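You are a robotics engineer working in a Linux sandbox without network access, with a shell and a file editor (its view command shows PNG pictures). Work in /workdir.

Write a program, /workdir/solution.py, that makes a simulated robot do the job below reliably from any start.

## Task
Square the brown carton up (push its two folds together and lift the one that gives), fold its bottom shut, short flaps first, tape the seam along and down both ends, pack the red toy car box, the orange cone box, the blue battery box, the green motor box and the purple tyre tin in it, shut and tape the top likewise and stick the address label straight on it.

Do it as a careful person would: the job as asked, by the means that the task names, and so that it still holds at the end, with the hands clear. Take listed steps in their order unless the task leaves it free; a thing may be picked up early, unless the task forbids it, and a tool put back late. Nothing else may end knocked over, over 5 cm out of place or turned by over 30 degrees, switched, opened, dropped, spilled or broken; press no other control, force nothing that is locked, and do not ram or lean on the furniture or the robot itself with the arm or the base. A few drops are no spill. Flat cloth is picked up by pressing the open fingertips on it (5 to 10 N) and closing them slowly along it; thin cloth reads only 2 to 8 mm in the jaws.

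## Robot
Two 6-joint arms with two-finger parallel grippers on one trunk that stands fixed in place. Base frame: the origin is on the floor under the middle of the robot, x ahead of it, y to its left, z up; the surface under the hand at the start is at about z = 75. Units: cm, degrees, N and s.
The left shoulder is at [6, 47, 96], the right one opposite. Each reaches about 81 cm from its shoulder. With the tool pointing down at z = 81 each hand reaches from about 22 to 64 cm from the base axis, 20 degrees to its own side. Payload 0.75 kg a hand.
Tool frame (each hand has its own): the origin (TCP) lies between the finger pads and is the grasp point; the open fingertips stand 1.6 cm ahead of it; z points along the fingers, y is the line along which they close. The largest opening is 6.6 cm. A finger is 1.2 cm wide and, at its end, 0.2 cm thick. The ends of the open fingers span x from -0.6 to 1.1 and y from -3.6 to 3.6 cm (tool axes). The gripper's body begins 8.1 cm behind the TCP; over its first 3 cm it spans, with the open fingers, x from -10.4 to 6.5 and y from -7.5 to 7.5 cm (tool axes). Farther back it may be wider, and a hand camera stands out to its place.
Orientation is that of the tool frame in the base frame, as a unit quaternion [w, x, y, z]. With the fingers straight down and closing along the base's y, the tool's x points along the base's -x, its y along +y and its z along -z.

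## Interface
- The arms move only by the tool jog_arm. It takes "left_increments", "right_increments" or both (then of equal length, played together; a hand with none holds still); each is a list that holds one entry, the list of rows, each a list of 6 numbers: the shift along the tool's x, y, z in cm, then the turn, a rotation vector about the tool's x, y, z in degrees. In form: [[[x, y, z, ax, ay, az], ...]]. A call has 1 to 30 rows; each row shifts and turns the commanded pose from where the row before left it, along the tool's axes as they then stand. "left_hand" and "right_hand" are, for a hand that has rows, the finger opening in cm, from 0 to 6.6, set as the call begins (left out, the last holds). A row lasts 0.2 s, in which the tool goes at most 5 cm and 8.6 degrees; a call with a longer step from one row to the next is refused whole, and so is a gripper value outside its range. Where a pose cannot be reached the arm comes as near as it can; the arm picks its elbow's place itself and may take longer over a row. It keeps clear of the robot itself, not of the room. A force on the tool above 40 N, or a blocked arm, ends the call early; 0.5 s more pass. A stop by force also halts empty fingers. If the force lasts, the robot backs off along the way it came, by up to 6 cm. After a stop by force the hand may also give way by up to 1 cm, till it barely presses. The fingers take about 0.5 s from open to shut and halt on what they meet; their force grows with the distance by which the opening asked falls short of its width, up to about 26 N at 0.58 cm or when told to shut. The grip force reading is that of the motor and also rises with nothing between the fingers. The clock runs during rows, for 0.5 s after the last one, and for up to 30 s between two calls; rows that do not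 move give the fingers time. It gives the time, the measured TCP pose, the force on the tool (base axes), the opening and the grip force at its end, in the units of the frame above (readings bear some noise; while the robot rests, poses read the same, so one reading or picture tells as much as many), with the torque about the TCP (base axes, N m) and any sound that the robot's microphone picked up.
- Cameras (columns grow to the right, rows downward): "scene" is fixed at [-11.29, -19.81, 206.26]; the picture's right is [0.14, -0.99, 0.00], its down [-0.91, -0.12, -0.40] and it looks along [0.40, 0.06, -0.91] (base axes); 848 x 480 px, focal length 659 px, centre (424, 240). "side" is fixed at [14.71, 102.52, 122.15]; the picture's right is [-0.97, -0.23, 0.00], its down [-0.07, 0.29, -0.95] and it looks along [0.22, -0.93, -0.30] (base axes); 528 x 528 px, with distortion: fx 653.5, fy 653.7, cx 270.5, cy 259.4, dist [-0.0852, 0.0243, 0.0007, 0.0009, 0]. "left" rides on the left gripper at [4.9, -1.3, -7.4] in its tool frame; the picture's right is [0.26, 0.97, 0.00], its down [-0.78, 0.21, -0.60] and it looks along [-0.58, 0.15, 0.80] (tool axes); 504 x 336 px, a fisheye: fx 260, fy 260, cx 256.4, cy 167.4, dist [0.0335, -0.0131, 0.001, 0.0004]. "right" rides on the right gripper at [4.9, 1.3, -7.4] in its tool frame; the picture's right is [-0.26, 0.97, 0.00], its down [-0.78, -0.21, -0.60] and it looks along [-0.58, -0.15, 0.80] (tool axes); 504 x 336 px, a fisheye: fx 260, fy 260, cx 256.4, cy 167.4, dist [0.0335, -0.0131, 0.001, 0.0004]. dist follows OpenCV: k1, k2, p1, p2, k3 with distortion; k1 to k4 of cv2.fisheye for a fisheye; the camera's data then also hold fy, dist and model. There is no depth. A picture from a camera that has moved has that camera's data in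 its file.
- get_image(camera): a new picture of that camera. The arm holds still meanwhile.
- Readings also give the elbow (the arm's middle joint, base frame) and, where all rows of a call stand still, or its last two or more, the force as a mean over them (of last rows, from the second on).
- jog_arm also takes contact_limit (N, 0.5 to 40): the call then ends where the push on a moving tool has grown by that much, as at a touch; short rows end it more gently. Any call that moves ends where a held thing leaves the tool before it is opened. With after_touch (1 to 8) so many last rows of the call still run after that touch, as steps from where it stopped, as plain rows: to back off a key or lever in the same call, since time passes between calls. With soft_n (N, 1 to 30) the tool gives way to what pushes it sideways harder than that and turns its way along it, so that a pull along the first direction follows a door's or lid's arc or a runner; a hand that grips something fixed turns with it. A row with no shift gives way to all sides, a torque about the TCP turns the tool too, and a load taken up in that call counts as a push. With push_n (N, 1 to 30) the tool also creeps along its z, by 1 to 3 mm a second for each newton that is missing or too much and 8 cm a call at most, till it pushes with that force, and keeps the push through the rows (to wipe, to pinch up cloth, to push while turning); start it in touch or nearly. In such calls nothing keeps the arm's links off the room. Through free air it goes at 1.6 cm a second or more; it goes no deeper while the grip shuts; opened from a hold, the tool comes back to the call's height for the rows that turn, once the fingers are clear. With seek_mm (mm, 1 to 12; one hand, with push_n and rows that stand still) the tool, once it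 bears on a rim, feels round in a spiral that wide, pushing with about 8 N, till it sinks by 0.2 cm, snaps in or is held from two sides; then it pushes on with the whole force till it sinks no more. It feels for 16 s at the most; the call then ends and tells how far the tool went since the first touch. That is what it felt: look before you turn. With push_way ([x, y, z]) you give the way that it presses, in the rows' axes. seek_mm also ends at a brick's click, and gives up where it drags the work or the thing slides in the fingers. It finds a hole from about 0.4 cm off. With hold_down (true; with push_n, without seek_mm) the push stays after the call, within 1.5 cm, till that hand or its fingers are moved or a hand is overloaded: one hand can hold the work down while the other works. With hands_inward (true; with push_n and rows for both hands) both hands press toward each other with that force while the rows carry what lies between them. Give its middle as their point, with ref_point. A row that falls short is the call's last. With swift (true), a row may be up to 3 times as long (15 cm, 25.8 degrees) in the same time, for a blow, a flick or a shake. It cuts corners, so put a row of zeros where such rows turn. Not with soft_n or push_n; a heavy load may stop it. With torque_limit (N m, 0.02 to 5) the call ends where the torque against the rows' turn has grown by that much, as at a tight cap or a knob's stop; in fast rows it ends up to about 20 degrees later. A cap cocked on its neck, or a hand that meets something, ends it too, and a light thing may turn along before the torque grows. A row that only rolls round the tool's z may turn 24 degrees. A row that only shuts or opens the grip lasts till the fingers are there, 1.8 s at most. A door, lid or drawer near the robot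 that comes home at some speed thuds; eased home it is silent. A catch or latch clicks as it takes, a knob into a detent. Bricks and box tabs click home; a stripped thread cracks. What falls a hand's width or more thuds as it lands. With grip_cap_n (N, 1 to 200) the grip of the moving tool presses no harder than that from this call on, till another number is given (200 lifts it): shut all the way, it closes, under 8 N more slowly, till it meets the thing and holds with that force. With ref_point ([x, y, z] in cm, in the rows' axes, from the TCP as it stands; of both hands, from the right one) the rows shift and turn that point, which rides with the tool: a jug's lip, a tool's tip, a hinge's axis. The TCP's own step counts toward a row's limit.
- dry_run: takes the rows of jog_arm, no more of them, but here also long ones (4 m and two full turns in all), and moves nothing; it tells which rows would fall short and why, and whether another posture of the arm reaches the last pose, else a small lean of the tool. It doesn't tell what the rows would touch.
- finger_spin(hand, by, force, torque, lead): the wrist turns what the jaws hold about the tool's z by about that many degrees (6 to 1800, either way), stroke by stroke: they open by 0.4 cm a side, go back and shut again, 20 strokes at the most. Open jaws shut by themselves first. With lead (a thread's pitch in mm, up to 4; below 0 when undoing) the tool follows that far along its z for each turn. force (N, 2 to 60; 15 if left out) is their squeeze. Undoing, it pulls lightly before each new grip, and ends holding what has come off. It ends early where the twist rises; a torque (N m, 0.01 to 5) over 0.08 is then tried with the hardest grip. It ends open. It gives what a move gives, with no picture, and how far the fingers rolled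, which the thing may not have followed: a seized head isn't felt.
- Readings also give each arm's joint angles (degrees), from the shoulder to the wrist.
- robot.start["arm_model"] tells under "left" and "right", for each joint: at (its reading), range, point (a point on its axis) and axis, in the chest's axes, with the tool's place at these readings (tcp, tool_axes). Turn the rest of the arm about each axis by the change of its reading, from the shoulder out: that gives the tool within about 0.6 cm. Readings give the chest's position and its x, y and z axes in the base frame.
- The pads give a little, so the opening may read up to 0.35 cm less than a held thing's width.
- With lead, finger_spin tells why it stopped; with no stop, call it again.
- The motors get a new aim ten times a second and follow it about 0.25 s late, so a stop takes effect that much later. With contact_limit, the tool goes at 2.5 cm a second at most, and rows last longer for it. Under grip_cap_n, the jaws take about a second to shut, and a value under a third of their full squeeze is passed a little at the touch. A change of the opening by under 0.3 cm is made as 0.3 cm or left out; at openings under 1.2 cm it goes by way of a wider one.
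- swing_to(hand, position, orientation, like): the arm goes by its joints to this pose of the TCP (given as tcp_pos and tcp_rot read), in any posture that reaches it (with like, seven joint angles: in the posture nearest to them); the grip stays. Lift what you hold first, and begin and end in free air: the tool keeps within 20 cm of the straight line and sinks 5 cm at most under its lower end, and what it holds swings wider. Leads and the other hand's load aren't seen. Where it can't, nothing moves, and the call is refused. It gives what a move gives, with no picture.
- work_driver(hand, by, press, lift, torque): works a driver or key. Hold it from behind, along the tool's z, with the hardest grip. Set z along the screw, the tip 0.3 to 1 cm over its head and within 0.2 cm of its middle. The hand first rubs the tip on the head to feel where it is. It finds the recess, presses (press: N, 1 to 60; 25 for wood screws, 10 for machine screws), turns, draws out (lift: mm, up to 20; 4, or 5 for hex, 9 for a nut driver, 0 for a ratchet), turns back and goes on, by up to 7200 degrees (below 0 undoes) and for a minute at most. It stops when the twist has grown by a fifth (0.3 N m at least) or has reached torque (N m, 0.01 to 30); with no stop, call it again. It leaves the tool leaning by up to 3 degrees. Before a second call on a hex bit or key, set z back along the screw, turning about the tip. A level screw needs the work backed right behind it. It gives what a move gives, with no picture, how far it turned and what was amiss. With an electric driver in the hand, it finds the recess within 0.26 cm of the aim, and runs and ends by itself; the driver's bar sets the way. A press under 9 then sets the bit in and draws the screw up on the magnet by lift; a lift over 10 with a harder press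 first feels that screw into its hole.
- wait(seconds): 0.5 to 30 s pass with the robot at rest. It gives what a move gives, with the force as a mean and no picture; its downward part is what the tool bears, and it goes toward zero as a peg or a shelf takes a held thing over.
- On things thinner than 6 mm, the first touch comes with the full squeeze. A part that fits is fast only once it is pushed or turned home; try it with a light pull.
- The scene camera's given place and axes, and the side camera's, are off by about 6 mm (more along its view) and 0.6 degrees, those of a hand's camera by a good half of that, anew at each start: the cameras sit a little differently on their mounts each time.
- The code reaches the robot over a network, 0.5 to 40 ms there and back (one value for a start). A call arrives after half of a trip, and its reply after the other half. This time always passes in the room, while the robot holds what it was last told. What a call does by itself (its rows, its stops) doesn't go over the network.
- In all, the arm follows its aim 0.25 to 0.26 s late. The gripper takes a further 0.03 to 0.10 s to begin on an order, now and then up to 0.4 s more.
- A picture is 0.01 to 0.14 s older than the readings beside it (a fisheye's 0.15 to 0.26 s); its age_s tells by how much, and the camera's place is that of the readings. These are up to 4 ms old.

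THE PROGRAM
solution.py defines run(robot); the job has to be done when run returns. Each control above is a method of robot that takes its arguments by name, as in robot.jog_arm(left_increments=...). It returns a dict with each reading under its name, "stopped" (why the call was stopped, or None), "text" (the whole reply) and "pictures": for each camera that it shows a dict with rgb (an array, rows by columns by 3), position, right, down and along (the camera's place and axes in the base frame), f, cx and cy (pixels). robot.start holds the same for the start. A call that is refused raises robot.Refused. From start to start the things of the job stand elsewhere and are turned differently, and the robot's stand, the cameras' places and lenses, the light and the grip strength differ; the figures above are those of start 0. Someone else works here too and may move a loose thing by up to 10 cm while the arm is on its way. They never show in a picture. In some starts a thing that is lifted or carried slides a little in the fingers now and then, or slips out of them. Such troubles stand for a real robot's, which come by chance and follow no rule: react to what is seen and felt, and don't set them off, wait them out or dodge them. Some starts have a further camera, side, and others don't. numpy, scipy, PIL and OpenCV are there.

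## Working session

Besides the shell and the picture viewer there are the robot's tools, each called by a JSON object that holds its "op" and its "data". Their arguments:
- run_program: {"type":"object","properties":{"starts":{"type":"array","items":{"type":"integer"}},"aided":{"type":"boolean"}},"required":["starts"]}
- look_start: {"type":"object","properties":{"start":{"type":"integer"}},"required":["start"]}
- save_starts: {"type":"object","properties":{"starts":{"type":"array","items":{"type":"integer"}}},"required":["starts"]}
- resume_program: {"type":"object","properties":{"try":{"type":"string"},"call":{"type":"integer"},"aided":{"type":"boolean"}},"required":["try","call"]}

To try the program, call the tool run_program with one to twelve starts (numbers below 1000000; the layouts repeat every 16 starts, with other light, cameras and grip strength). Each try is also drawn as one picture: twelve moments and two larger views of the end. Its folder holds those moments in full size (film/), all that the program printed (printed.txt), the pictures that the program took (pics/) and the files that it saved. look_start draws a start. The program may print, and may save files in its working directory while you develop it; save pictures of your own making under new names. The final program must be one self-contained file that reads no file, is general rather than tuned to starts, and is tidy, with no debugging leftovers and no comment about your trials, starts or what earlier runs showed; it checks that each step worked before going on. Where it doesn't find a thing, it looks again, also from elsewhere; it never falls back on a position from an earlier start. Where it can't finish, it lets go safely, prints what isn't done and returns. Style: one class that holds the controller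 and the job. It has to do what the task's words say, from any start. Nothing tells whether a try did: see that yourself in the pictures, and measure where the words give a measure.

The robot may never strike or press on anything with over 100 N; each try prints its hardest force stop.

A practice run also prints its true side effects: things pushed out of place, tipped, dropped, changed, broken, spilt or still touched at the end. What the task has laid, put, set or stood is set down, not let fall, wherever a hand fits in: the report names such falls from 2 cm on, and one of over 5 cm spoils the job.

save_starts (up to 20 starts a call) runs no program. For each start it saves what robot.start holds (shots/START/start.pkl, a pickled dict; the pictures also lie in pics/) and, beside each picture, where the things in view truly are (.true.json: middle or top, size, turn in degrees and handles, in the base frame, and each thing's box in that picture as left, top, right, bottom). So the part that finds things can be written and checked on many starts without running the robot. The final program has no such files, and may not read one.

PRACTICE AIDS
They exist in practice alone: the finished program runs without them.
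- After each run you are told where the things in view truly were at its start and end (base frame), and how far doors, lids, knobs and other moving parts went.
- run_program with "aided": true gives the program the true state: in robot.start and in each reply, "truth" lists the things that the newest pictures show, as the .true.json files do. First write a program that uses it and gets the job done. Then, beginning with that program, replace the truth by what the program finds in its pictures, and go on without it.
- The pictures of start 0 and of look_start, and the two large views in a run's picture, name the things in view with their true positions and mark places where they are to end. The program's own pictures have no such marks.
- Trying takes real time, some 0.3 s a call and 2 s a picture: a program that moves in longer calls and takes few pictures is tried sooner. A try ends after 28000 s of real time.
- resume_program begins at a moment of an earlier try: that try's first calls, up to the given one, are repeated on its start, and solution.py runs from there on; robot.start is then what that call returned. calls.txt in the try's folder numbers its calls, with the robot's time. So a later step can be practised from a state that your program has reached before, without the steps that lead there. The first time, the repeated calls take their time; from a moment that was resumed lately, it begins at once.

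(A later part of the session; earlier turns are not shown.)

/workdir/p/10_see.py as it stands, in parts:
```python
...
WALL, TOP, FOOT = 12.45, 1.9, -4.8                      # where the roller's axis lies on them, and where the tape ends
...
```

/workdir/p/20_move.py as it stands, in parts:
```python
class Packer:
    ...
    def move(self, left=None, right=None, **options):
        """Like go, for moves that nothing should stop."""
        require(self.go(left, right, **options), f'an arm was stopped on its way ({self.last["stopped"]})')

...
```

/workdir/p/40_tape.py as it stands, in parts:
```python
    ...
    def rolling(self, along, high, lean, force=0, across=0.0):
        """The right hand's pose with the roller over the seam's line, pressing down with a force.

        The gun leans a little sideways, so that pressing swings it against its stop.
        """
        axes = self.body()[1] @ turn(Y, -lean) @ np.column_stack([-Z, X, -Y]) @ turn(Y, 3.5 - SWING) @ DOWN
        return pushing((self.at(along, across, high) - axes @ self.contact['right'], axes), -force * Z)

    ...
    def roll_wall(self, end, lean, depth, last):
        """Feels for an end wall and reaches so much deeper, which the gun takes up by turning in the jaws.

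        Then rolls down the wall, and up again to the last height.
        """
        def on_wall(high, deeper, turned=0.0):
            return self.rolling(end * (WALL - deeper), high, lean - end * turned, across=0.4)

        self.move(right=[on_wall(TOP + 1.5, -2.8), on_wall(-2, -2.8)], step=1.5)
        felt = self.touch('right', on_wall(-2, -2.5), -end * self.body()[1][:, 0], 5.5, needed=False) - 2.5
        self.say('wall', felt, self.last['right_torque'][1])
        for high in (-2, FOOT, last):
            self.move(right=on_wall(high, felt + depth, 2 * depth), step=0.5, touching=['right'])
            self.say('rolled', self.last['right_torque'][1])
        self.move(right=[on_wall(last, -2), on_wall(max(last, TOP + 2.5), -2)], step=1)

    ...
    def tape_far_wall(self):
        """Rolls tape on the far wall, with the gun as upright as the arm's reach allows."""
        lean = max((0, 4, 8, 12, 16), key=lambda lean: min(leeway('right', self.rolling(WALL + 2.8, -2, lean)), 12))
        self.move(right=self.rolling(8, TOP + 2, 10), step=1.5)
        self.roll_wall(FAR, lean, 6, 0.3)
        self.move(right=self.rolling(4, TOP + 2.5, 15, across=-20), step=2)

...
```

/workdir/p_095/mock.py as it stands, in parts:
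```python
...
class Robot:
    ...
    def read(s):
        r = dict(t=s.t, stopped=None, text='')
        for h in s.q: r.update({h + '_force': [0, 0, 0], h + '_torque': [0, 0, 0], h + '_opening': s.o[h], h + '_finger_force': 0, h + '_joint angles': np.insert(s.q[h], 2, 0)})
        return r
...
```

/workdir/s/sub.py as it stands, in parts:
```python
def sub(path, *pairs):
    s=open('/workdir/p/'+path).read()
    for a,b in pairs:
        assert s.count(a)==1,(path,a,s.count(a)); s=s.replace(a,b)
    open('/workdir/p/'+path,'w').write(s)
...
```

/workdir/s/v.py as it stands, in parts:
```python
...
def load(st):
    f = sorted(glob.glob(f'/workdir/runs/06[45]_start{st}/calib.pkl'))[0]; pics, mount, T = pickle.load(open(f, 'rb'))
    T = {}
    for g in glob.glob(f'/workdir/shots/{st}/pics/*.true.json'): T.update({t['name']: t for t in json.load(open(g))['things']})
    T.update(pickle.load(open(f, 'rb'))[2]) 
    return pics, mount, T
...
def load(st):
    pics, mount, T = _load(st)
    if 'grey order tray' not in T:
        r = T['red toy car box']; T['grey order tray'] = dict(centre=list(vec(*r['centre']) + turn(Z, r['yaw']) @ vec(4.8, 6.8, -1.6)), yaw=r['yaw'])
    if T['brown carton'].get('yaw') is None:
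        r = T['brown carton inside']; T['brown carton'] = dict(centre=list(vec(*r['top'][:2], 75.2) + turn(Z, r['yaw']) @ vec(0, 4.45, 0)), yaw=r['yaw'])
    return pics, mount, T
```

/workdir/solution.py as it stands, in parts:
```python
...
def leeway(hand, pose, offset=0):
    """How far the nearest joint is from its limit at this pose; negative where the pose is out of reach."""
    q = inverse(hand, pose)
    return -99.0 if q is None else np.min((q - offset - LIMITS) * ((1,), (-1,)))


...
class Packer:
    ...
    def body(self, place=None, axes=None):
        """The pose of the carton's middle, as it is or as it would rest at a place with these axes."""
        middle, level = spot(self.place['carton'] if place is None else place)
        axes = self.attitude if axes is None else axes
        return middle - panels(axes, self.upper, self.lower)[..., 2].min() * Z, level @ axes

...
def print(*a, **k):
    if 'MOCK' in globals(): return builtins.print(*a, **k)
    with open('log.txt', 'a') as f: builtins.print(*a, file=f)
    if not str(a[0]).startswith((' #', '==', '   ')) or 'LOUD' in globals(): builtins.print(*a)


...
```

```bash
cd /workdir; python - <<'E'
exec(open('s/sub.py').read())
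sub('40_tape.py',("""        self.move(right=[on_wall(TOP + 1.5, -2.8), on_wall(-2, -2.8)], step=1.5)
""","""        above = self.rolling(end * (WALL + 2.5), max(last, TOP + 2), max(lean, 20), across=0.4)
        self.move(right=[above, on_wall(-2, -2.8)], step=1.5)
"""),("""[on_wall(last, -2), on_wall(max(last, TOP + 2.5), -2)]""","""[on_wall(last, -2), above]"""))
E
p/b; time python p/mock.py; cat p/10_see.py
```

```text
12 FAIL taping its bottom 129 the right hand cannot reach [ 58. -13. 111.]
park           lim=((19.0,r,4,12),11) arms=((5.5,12),9) room=((14.1,l,12,tabl),7) speed=((-7.2,r,12),11)
1  the carton up lim=((5.8,l,5,961),11) arms=((8.0,958),2) room=((-0.3,r,924,tape),2) speed=((-10.0,l,1648),12)
2 standing it up lim=((25.4,r,2,996),15) arms=((18.8,1002),15) room=((0.8,r,998,plat),11) speed=((-11.6,r,1002),15)
3 ts bottom shut lim=((16.8,l,4,1093),11) arms=((0.6,1093),2) room=((8.6,l,1107,tabl),11) speed=((-11.0,l,1107),2)
4 ing its bottom lim=((18.0,r,1,1427),5) arms=((0.1,1343),0) room=((-3.6,r,1211,tabl),13) speed=((-10.8,l,1163),0)
5 urning it over lim=((8.3,r,5,999),0) arms=((14.7,1037),1) room=((0.6,r,999,plat),2) speed=((-11.5,r,996),0)
6 ng the red box lim=((5.3,r,4,1477),0) arms=((16.6,1525),0) room=((-0.3,l,1483,labe),9) speed=((-12.9,r,1534),11)
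7 the orange box lim=((16.3,l,1,1521),9) arms=((15.7,1525),0) room=((0.4,l,1521,top),0) speed=((-11.4,l,1520),8)
8 g the blue box lim=((18.9,r,4,1477),0) arms=((15.7,1525),0) room=((-0.2,l,1483,labe),11) speed=((-10.9,r,1532),1)
9  the green box lim=((13.8,r,4,1535),1) arms=((15.5,1525),15) room=((0.6,l,1521,top),15) speed=((-10.6,r,1477),2)
10 the purple tin lim=((14.7,r,1,1483),13) arms=((18.0,1525),15) room=((1.4,l,1492,top),7) speed=((-11.2,r,1477),6)
11 g its top shut lim=((15.2,l,1,1117),0) arms=((0.8,1093),0) room=((2.5,l,1117,plat),11) speed=((-11.6,l,1107),2)
12 taping its top lim=((12.7,l,1,1169),15) arms=((0.6,1343),2) room=((-3.6,r,1211,tabl),13) speed=((-11.1,r,1427),1)
13 g the label on lim=((14.3,l,1,1601),0) arms=((0.3,1600),0) room=((0.6,l,1569,tabl),7) speed=((-10.0,l,1565),2)
time 1041


def cast(camera, points, origin, normal=Z):
    """Where the camera's rays through the points meet a plane whose normal points toward it."""
    rays = points - camera['position']
    return camera['position'] + rays * (((origin - camera['position']) @ normal) / np.minimum(rays @ normal, -0.5))[..., None]


# ---------------------------------------------------------------- colours and outlines

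WOOD = vec(1.116, 1, 0.719)                             # the table's colour, which serves as a white balance
COLOURS = {'red': (0, 18, 0.42, 9), 'orange': (40, 19, 0.55, 9), 'blue': (-108, 25, 0.35, 9),
           'green': (145, 35, 0.3, 9), 'purple': (-62, 25, 0.35, 9), 'brown': (46, 13, 0.2, 0.7),
           'amber': (21, 38, 0.55, 9),
           'grey': (-127, 45, 0.07, 0.3), 'yellow': (75, 22, 0.17, 0.7)}    # hue, its leeway, least and most chroma


def balance(views):
    """What a camera's colours must be multiplied by, going by the bare wood in its pictures."""
    plane = grid(vec(48, -5, TABLE), np.eye(3), (20, 60), 1)
    logs = np.log(np.vstack([sample(seen, plane, cv2.blur(seen['rgb'], (3, 3))).reshape(-1, 3) for seen in views]) + 0.5)
    ratios = logs[logs[:, 1] > 3.7] - logs[logs[:, 1] > 3.7, 1:2]
    ratios = ratios[(np.abs(ratios - np.log(WOOD)) < (0.25, 1, 0.2)).all(1)]
    wood = np.percentile(ratios, 20, axis=0)
    for _ in range(8):
        wood = np.median(ratios[np.abs(ratios[:, 0] - wood[0]) < 0.04], axis=0)
    return WOOD / np.exp(wood)


def tint(rgb, gains):
    """Hue, chroma and the brightness beside that of wood and card; glare changes neither of the first two."""
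    red, green, blue = cv2.split(cv2.GaussianBlur((rgb * gains).astype('float32'), (0, 0), 0.7))
    hue, chroma = heading((red - green, green - blue)), np.hypot(red - green, green - blue)
    light = (red + green + blue) / 3 + 2
    level = np.percentile(np.append(light[(np.abs(hue - 60) < 22) & (chroma > 0.2 * light) & (light > 30)], 90), 65)
    return hue, chroma / np.minimum(light, level), light / level


def likeness(seen, colour):
    """From 1 for the colour down to -1 for another; greys, as of the robot or of print, hardly count."""
    hue, chroma, light = seen['tint']
    if colour == 'white':
        depth = np.minimum((light - 1.2) / 0.35, (0.2 - chroma / light) / 0.06)
    else:
        middle, slack, least, most = COLOURS[colour]
        depth = np.minimum((slack - np.abs(wrapped(hue - middle))) / 6,
                           np.minimum(chroma - least, most - chroma) / (0.25 * least))
    other = np.interp(chroma / np.maximum(light, 1) ** 2, (0.15, 0.25), (0.25, 1))
    return ((np.clip(0.5 + depth / 2, 0, 1) * (1 + other) - other) * seen['clear']).astype('float32')


def unhidden(seen, solids):
    """1 for the pixels that none of the convex solids covers, else 0."""
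    mask = np.ones(seen['rgb'].shape[:2], 'uint8')
    for points in solids:
        cv2.fillConvexPoly(mask, cv2.convexHull(np.round(pixel(seen, points)).astype('int32')), 0)
    return mask


def corners(low, high):
    return block(low, high, 1000)


def slab(length, width, low, high):
    return corners((-length / 2, -width / 2, low), (length / 2, width / 2, high))


def drum(radius, low, high):
    return np.array([(radius * cos(a), radius * sin(a), z) for a in range(0, 360, 20) for z in (low, high)])


def spot(place):
    """The pose on the table that a place, which is x, y and a heading, stands for."""
    return vec(place[0], place[1], TABLE), turn(Z, place[2])


def within(place, points):
    """Points given in the axes of a place, in the base's."""
    middle, axes = spot(place)
    return middle + np.asarray(points, float) @ axes.T


def outline(camera, solids, plane):
    """How much of each cell of a grid the convex solids cover, as the camera sees them."""
    mask, cell = np.zeros(plane.shape[:2], 'uint8'), np.array([plane[0, 1], plane[1, 0]]) - plane[0, 0]
    normal = unit(np.cross(*cell))
    for points in solids:
        flat = (cast(camera, points, plane[0, 0], normal) - plane[0, 0]) @ cell.T / (cell[0] @ cell[0])
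        cv2.fillConvexPoly(mask, cv2.convexHull(np.round(flat * 16).astype('int32')), 255, cv2.LINE_AA, 4)
    return mask.astype('float32') / 255


def rim(mask, width):
    return cv2.dilate(mask, np.ones((2 * width + 1,) * 2, 'uint8')) - mask


def search(seen, colour, solids, middle, reach, headings, scale=3):
    """The place within reach of the middle where the solids best cover a patch of the colour."""
    points = np.vstack(solids)
    height, radius = TABLE + points[:, 2].mean(), np.ceil(np.linalg.norm(np.ptp(points, axis=0)) * 0.7 + 2)
    middle, reach = vec(*middle[:2], height), np.broadcast_to(reach, 2)
    weights = sample(seen, grid(middle, np.eye(3), reach + radius, scale), likeness(seen, colour))
    plane, best = grid(middle, np.eye(3), (radius, radius), scale), []
    for angle in headings:
        mask = outline(seen, [within((*middle[:2], angle), points) for points in solids], plane)
        _, score, _, at = cv2.minMaxLoc(cv2.matchTemplate(weights, mask - 0.7 * rim(mask, scale), cv2.TM_CCORR))
        best.append((score, *(middle[:2] + vec(*at) / scale - reach), angle))
    return vec(*max(best)[1:])


def facing(seen, colour, solids, scale=6):
    """A grid about the solids that faces the camera, and what each cell adds to a score in square cm of the colour."""
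    points = np.vstack(solids)
    middle = (points.min(0) + points.max(0)) / 2
    axes = frame(seen['position'] - middle, seen['axes'][:, 1])
    flat = (cast(seen, points, middle, axes[:, 2]) - middle) @ axes
    plane = grid(middle, axes, np.minimum(np.abs(flat).max(0)[:2] + 4, 45), scale)
    return plane, sample(seen, plane, likeness(seen, colour)) / scale ** 2


def agreement(views, colour, solids):
    """The score of the solids' outline in all views, and the share of it that shows the colour in the best view."""
    score = share = 0
    for seen in views:
        plane, weights = facing(seen, colour, solids)
        mask = outline(seen, solids, plane)
        score += np.vdot(mask, weights)
        share = max(share, np.vdot(mask, weights > 0) / (max(np.vdot(mask, weights != 0), mask.sum() / 2) + 1))
    return score, share


def fit(views, colour, model, guess, steps):
    """Adjusts the figures that shape and place a model's solids till they cover the colour; gives them and the agreement."""
    layers = [(seen, *facing(seen, colour, model(guess))) for seen in views]

    def cost(change):
        solids = model(guess + change * steps)
        return 0.02 * change @ change - sum(np.vdot(outline(seen, solids, plane), weights) for seen, plane, weights in layers)

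    change = np.zeros(len(guess))
    for size in (1, -0.5, 0.25):
        simplex = change + size * np.vstack([0 * change, np.eye(len(change))])
        change = minimize(cost, change, method='Nelder-Mead',
                          options={'initial_simplex': simplex, 'xatol': 0.03, 'fatol': 1}).x
    return guess + change * steps, *agreement(views, colour, model(guess + change * steps))


def match(views, looks, around, reach, turned):
    """Like fit, for the place of a thing with these looks that is within reach of a place and turned by so much at most."""
    colour, solids = looks
    headings = around[2] + np.linspace(-turned, turned, 2 * round(turned / 7) + 1)
    return max((fit(views, colour, lambda at: [within(at, points) for points in solids],
                    search(seen, colour, solids, around, reach, headings), vec(0.5, 0.5, 4)) for seen in views),
               key=lambda result: result[1])


def apart(a, b):
    return np.linalg.norm(a[:2] - b[:2])


# ---------------------------------------------------------------- the things

GOODS = {'red box': (8.5, 4.0, 3.6), 'orange box': (7.0, 4.2, 3.2), 'blue box': (6.0, 3.1, 3.6),
         'green box': (5.0, 3.6, 3.0), 'purple tin': (4.9, 4.9, 3.6)}
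SLOTS = {'red box': (5.7, 2.4), 'orange box': (-5.7, 3.15), 'blue box': (0, 3.6),        # along the seam and across it
         'green box': (-5.6, -3.9), 'purple tin': (0.2, -4.0)}
LOOKS = {'carton': ('brown', [slab(25.4, 37.2, 0.2, 0.8)]),      # colour, and the solids that have it
         'tray': ('grey', [slab(23, 24, 0.2, 1.1)]),
         'label': ('white', [slab(11.4, 7.6, 7.48, 7.52)]),
         'tape gun': ('red', [drum(3.7, 5.3, 5.4), corners((-19.3, -4.0, 1.8), (-6.1, -2.0, 4.0))]),
         **{name: (name.split()[0], [drum(length / 2, 0.2, 0.2 + height) if length == width
                                     else slab(length, width, 0.2, 0.2 + height)])
            for name, (length, width, height) in GOODS.items()}}
BULK = {'platform': [corners((-42, -62, 0), (17.5, 62, 8.3))],   # solids to keep clear of, if not those above
        'table': [corners((42, -70, 0), (90, 70, 12)), corners((49, -70, 0), (90, 70, 27)), corners((29, 28, 0), (90, 70, 15))],
        'label': [slab(11.4, 7.6, 0, 7.6), slab(12, 12, 0, 7.6) + 2.6 * X],
        'tape gun': [slab(10.8, 6, 0, 5.5), slab(6, 10.8, 0, 5.5), slab(8.8, 8.8, 0, 5.5),
                     corners((-19.5, -4.2, 0), (0, -1.8, 4.2)), corners((-8.5, -4, 0), (0, 1.5, 1)),
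                     corners((0, -7.2, 0), (11.8, 0, 5.5))]}
MARKS = {'carton': [((x, y, z), (2, 2)) for x in (-12.5, 12.5) for y, z in ((18.4, 0.7), (-18.4, 0.9), (3.6, 1))]
                   + [((x, 3.6, 1.1), (2.3, 2)) for x in (-5, 5)],      # level patches to recognise, and half sizes
         'tray': [((x, y, 0.9), (2, 2)) for x in (-11, 11) for y in (-11.5, 11.5)],
         'label': [((x, 0, 7.5), (2.5, 3.4)) for x in (-3, 3)],
         'tape gun': [((0, 0, 5.4), (4, 4))],
         **{name: [((0, 0, 0.4 + height), vec(length, width) * (0.35 if length == width else 0.45))]
            for name, (length, width, height) in GOODS.items()}}

GUN_GRASP, GUN_MIDDLE, ROLLER = vec(-8.4, -3, 2.3), vec(0, -1, 2.9), vec(10.5, -5.7, 2.9)      # in the gun's axes
SWING = 38.5                                            # how far it swings down in the hand, till its butt meets the camera
GUN = [drum(5.3, 0.5, 5.3), LOOKS['tape gun'][1][1],                                         # roll, handle and tape
       np.array([(x, y, z) for x, y in ((5, 1.3), (9.4, -6.6), (9.8, -6.8)) for z in (0.5, 5.3)])]

UPRIGHT = np.eye(3)                                     # the carton's own x runs along its seam, z to its upper end
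LYING = np.column_stack([Y, -Z, -X])
OPEN, AJAR, SHUT = (0, 0, 0, 0), (90, 90, 40, 40), (90, 90, 90, 90)      # of an end's far, near, left and right flap
SEAM, NEAR, FAR = 0, -1, 1                              # the faces that the tape runs over
WALL, TOP, FOOT = 12.45, 1.9, -4.8                      # where the roller's axis lies on them, and where the tape ends
RIM = 4.65                                              # from the carton's middle to its short flaps' hinges


def panels(axes, upper, lower, square=90):
    """The walls and flaps of the carton with these axes, about its middle."""
    sheets = []
    for index, (out, apart, half, high) in enumerate(((X, 11.3, 7.5, RIM), (-X, 11.3, 7.5, RIM),
                                                      (Y, 7.8, 11, 5.1), (-Y, 7.8, 11, 5.1))):
        hinges = [out * apart + np.outer((-half, half), np.cross(Z, out)) + end * high * Z for end in (1, -1)]
        sheets.append(np.vstack(hinges))
        for hinge, end, angle in zip(hinges, (1, -1), (upper[index], lower[index])):
            sheets.append(np.vstack([hinge, hinge + 7.65 * (end * Z * cos(angle) - out * sin(angle))]))
    shear = np.column_stack([X, vec(cos(square), sin(square), 0), Z])
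    return np.array(sheets) @ (axes @ shear).T


def resting(solids):
    return [points - np.vstack(solids)[:, 2].min() * Z for points in solids]


def gun_pose(at):
    """The pose of the gun that rests on the table at a place, pitched and rolled by two more angles."""
    axes = turn(Z, at[2]) @ turn(Y, at[3]) @ turn(X, at[4])
    return vec(at[0], at[1], TABLE - (np.vstack(BULK['tape gun']) @ axes[2]).min()), axes


def gun_solids(at):
    middle, axes = gun_pose(at)
    return [middle + points @ axes.T for points in GUN]


def lie_of_gun(views, around, reach):
    """The place, pitch and roll of the gun that lies within reach of a place, or None if its red handle does not show there."""
    starts = [np.r_[match(views, ('amber', [points - TABLE * Z for points in gun_solids((0, 0, 0, *lie))]), around, reach, 175)[0], lie]
              for lie in ((0, 0), (30, 0), (0, 180), (30, 180), (-5, 90), (-20, -90), (20, -90))]
    at = max((fit(views, 'amber', gun_solids, start, vec(0.7, 0.7, 4, 5, 8)) for start in starts), key=lambda result: result[1])[0]
    return at if agreement(views, 'red', gun_solids(at)[1:2])[1] > 0.45 else None


def recognise(reference, seen, middle, axes, half, reach, scale=5):
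    """The pixel at which a level patch of the reference picture shows in another picture, or None."""
    distance = np.linalg.norm(middle - seen['position'])
    if distance > 65 or not np.all(np.abs(pixel(seen, middle) / (seen['cx'], seen['cy']) - 1) < 1):
        return None
    pattern = sample(reference, grid(middle, axes, half, scale))
    scores = cv2.matchTemplate(sample(seen, grid(middle, axes, np.add(half, reach), scale)),
                               cv2.GaussianBlur(pattern, (0, 0), distance / 100), cv2.TM_CCOEFF_NORMED)
    _, best, _, (column, row) = cv2.minMaxLoc(scores)
    if best < 0.72 or not (0 < row < scores.shape[0] - 1 and 0 < column < scores.shape[1] - 1):
        return None
    at = [index + (a - c) / (2 * (a - 2 * b + c) - 1e-6)
          for index, (a, b, c) in ((column, scores[row, column - 1:column + 2]), (row, scores[row - 1:row + 2, column]))]
    return pixel(seen, middle + axes[:, :2] @ (at - (vec(*scores.shape[::-1]) - 1) / 2) / scale)
real	3m40.328s
user	6m49.696s
sys	0m0.222s
```

```bash
cd /workdir; sed -n '1343p;1211p;1093p' solution.py; python - <<'E'
exec(open('s/sub.py').read())
sub('40_tape.py',("""        lean = max((0, 4, 8, 12, 16), key=lambda lean: min(leeway('right', self.rolling(WALL + 2.8, -2, lean)), 12))
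""","""        lean = max(range(0, 21, 4), key=lambda lean: min(leeway('right', self.rolling(WALL + 2.8, 0.8, lean)), 12))
"""))
E
p/b; N=11 python p/mock.py 12 3
```

```text
        self.move(**{hand: [self.on_long_flap(hand, angle, np.interp(angle, (35, 60, 85), (8.5, 6, 5.5)))
        self.move(right=shifted(self.on_gun(place, SWING), 5 * Z), step=1)
            self.move(right=on_wall(high, felt + depth, 2 * depth), step=0.5, touching=['right'])
3 ts bottom shut lim=((19.5,l,4,1093),3) arms=((0.7,1093),3) room=((9.9,l,1107,tabl),3) speed=((-10.9,l,1107),12)
4 ing its bottom lim=((18.1,r,1,1427),3) arms=((0.3,1343),3) room=((-1.6,r,1211,tabl),3) speed=((-10.5,l,1163),3)
5 urning it over lim=((14.3,r,5,999),3) arms=((14.6,1043),12) room=((1.7,l,1051,purp),12) speed=((-9.7,r,1006),3)
6 ng the red box lim=((13.2,r,4,1534),3) arms=((19.7,1477),3) room=((0.4,r,1534,top),3) speed=((-11.0,r,1532),3)
7 the orange box lim=((17.5,l,1,1521),12) arms=((21.0,1477),3) room=((0.4,l,1521,top),3) speed=((-10.7,r,1477),12)
8 g the blue box lim=((14.9,l,1,1521),12) arms=((18.3,1477),3) room=((0.0,l,1482,tabl),12) speed=((-10.7,r,1477),12)
9  the green box lim=((12.3,r,4,1535),12) arms=((18.8,1477),3) room=((1.7,l,1492,top),3) speed=((-10.7,r,1477),12)
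10 the purple tin lim=((18.7,l,1,1521),12) arms=((20.5,1477),3) room=((1.7,l,1492,top),3) speed=((-10.7,r,1477),12)
11 g its top shut lim=((20.1,l,4,1093),3) arms=((0.6,1126),12) room=((3.8,l,1117,plat),3) speed=((-11.8,l,1107),12)
12 taping its top lim=((15.9,l,1,1169),12) arms=((0.5,1343),12) room=((-1.6,r,1211,tabl),3) speed=((-11.1,r,1427),3)
13 g the label on lim=((18.9,l,1,1567),12) arms=((1.4,1600),12) room=((1.5,l,1569,labe),12) speed=((-9.5,l,1565),3)
time 1041
```

```bash
cd /workdir; cat > /tmp/mk.py <<'E'
import sys; sys.path.insert(0,'/workdir/p'); import mock, numpy as np, os
from scipy.spatial import cKDTree
on=mock.Robot.note
def note(s,k,v,*a):
    if k=='arms' and v<1.2 and 'its bottom' in s.stage or k=='arms' and v<1.2 and 'its top' in s.stage:
        A,B=[s.pts(h) for h in s.q]; d,i=cKDTree(A[0]).query(B[0]); j=d.argmin(); g=s.g
        pl=g['links']('left',s.q['left'])[0]; pr=g['links']('right',s.q['right'])[0]; m,K=s.d.body()
        print(s.stage,a,round(v,1),round(d[j],1),'L',(A[0][i[j]]-pl[0])@pl[1],'R',(B[0][j]-pr[0])@pr[1],'C',(B[0][j]-m)@K-4.65*g['Z'], 'load' if j>len(B[0])-len(s.d.load['right']) else '')
    on(s,k,v,*a)
mock.Robot.note=note; os.chdir('/tmp'); mock.one(0)
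E
cp solution.py /tmp/sol_b.py; echo "LAST=5" >> solution.py; python /tmp/mk.py; cp /tmp/sol_b.py solution.py
```

```text
4 ing its bottom (1339,) 0.7 0.7 L [ 3.3  7.5 -7.8] R [-14.4   0.6  14.4] C [-12.7   3.4   1.8] load
4 ing its bottom (1339,) 0.6 0.6 L [ 3.3  7.5 -7.8] R [-14.4   3.   14.4] C [-11.6   3.4   2.4] load
4 ing its bottom (1340,) 0.7 0.7 L [ 3.3  6.  -7.8] R [-14.4   3.   14.4] C [-11.1   3.4   2.4] load
4 ing its bottom (1343,) 0.5 0.5 L [ 3.3  6.  -7.8] R [-14.4   3.   14.4] C [-10.8   3.4   2.4] load
4 ing its bottom (1343,) 0.8 0.8 L [ 3.3  6.  -7.8] R [-14.4   3.   14.4] C [-10.    3.4   2.5] load
4 ing its bottom (1343,) 0.7 0.7 L [ 3.3  6.  -7.8] R [-14.4   3.   14.4] C [-10.    3.4   2.1] load
4 ing its bottom (1343,) 0.7 0.7 L [ 3.3  7.5 -7.8] R [-12.1   3.   12.5] C [-12.6   3.2   2.5] load
4 ing its bottom (1343,) 0.8 0.8 L [ 3.3  7.5 -7.8] R [-12.1   3.   12.5] C [-12.5   3.1   1.5] load
4 ing its bottom (1343,) 1.1 1.1 L [ 2.   7.5 -7.8] R [-12.1   3.   12.5] C [-12.5   3.1   1.1] load
4 ing its bottom (1343,) 0.8 0.8 L [ 3.3  7.5 -7.8] R [-12.1   3.   12.5] C [-12.5   3.1   1.6] load
4 ing its bottom (1343,) 0.7 0.7 L [ 3.3  7.5 -7.8] R [-12.1   3.   12.5] C [-12.6   3.2   2.6] load
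4 ing its bottom (1343,) 0.7 0.7 L [ 3.3  6.  -7.8] R [-14.4   3.   14.4] C [-10.    3.4   2.2] load
4 ing its bottom (1343,) 1.1 1.1 L [ 3.3  6.  -7.8] R [-14.4   0.6  14.4] C [-11.    3.4   1.1] load
4 ing its bottom (1343,) 0.5 0.5 L [ 3.3  6.  -7.8] R [-14.4   0.6  14.4] C [-11.    3.3   2.1] load
4 ing its bottom (1343,) 0.8 0.8 L [ 2.   7.5 -7.8] R [-14.4  -1.8  14.4] C [-12.1   3.3   1. ] load
4 ing its bottom (1343,) 0.1 0.1 L [ 3.3  7.5 -7.8] R [-14.4  -1.8  14.4] C [-12.1   3.3   2. ] load
4 ing its bottom (1343,) 0.9 0.9 L [ 3.3  7.5 -7.8] R [-14.4  -1.8  14.4] C [-12.    3.3   3. ] load
```

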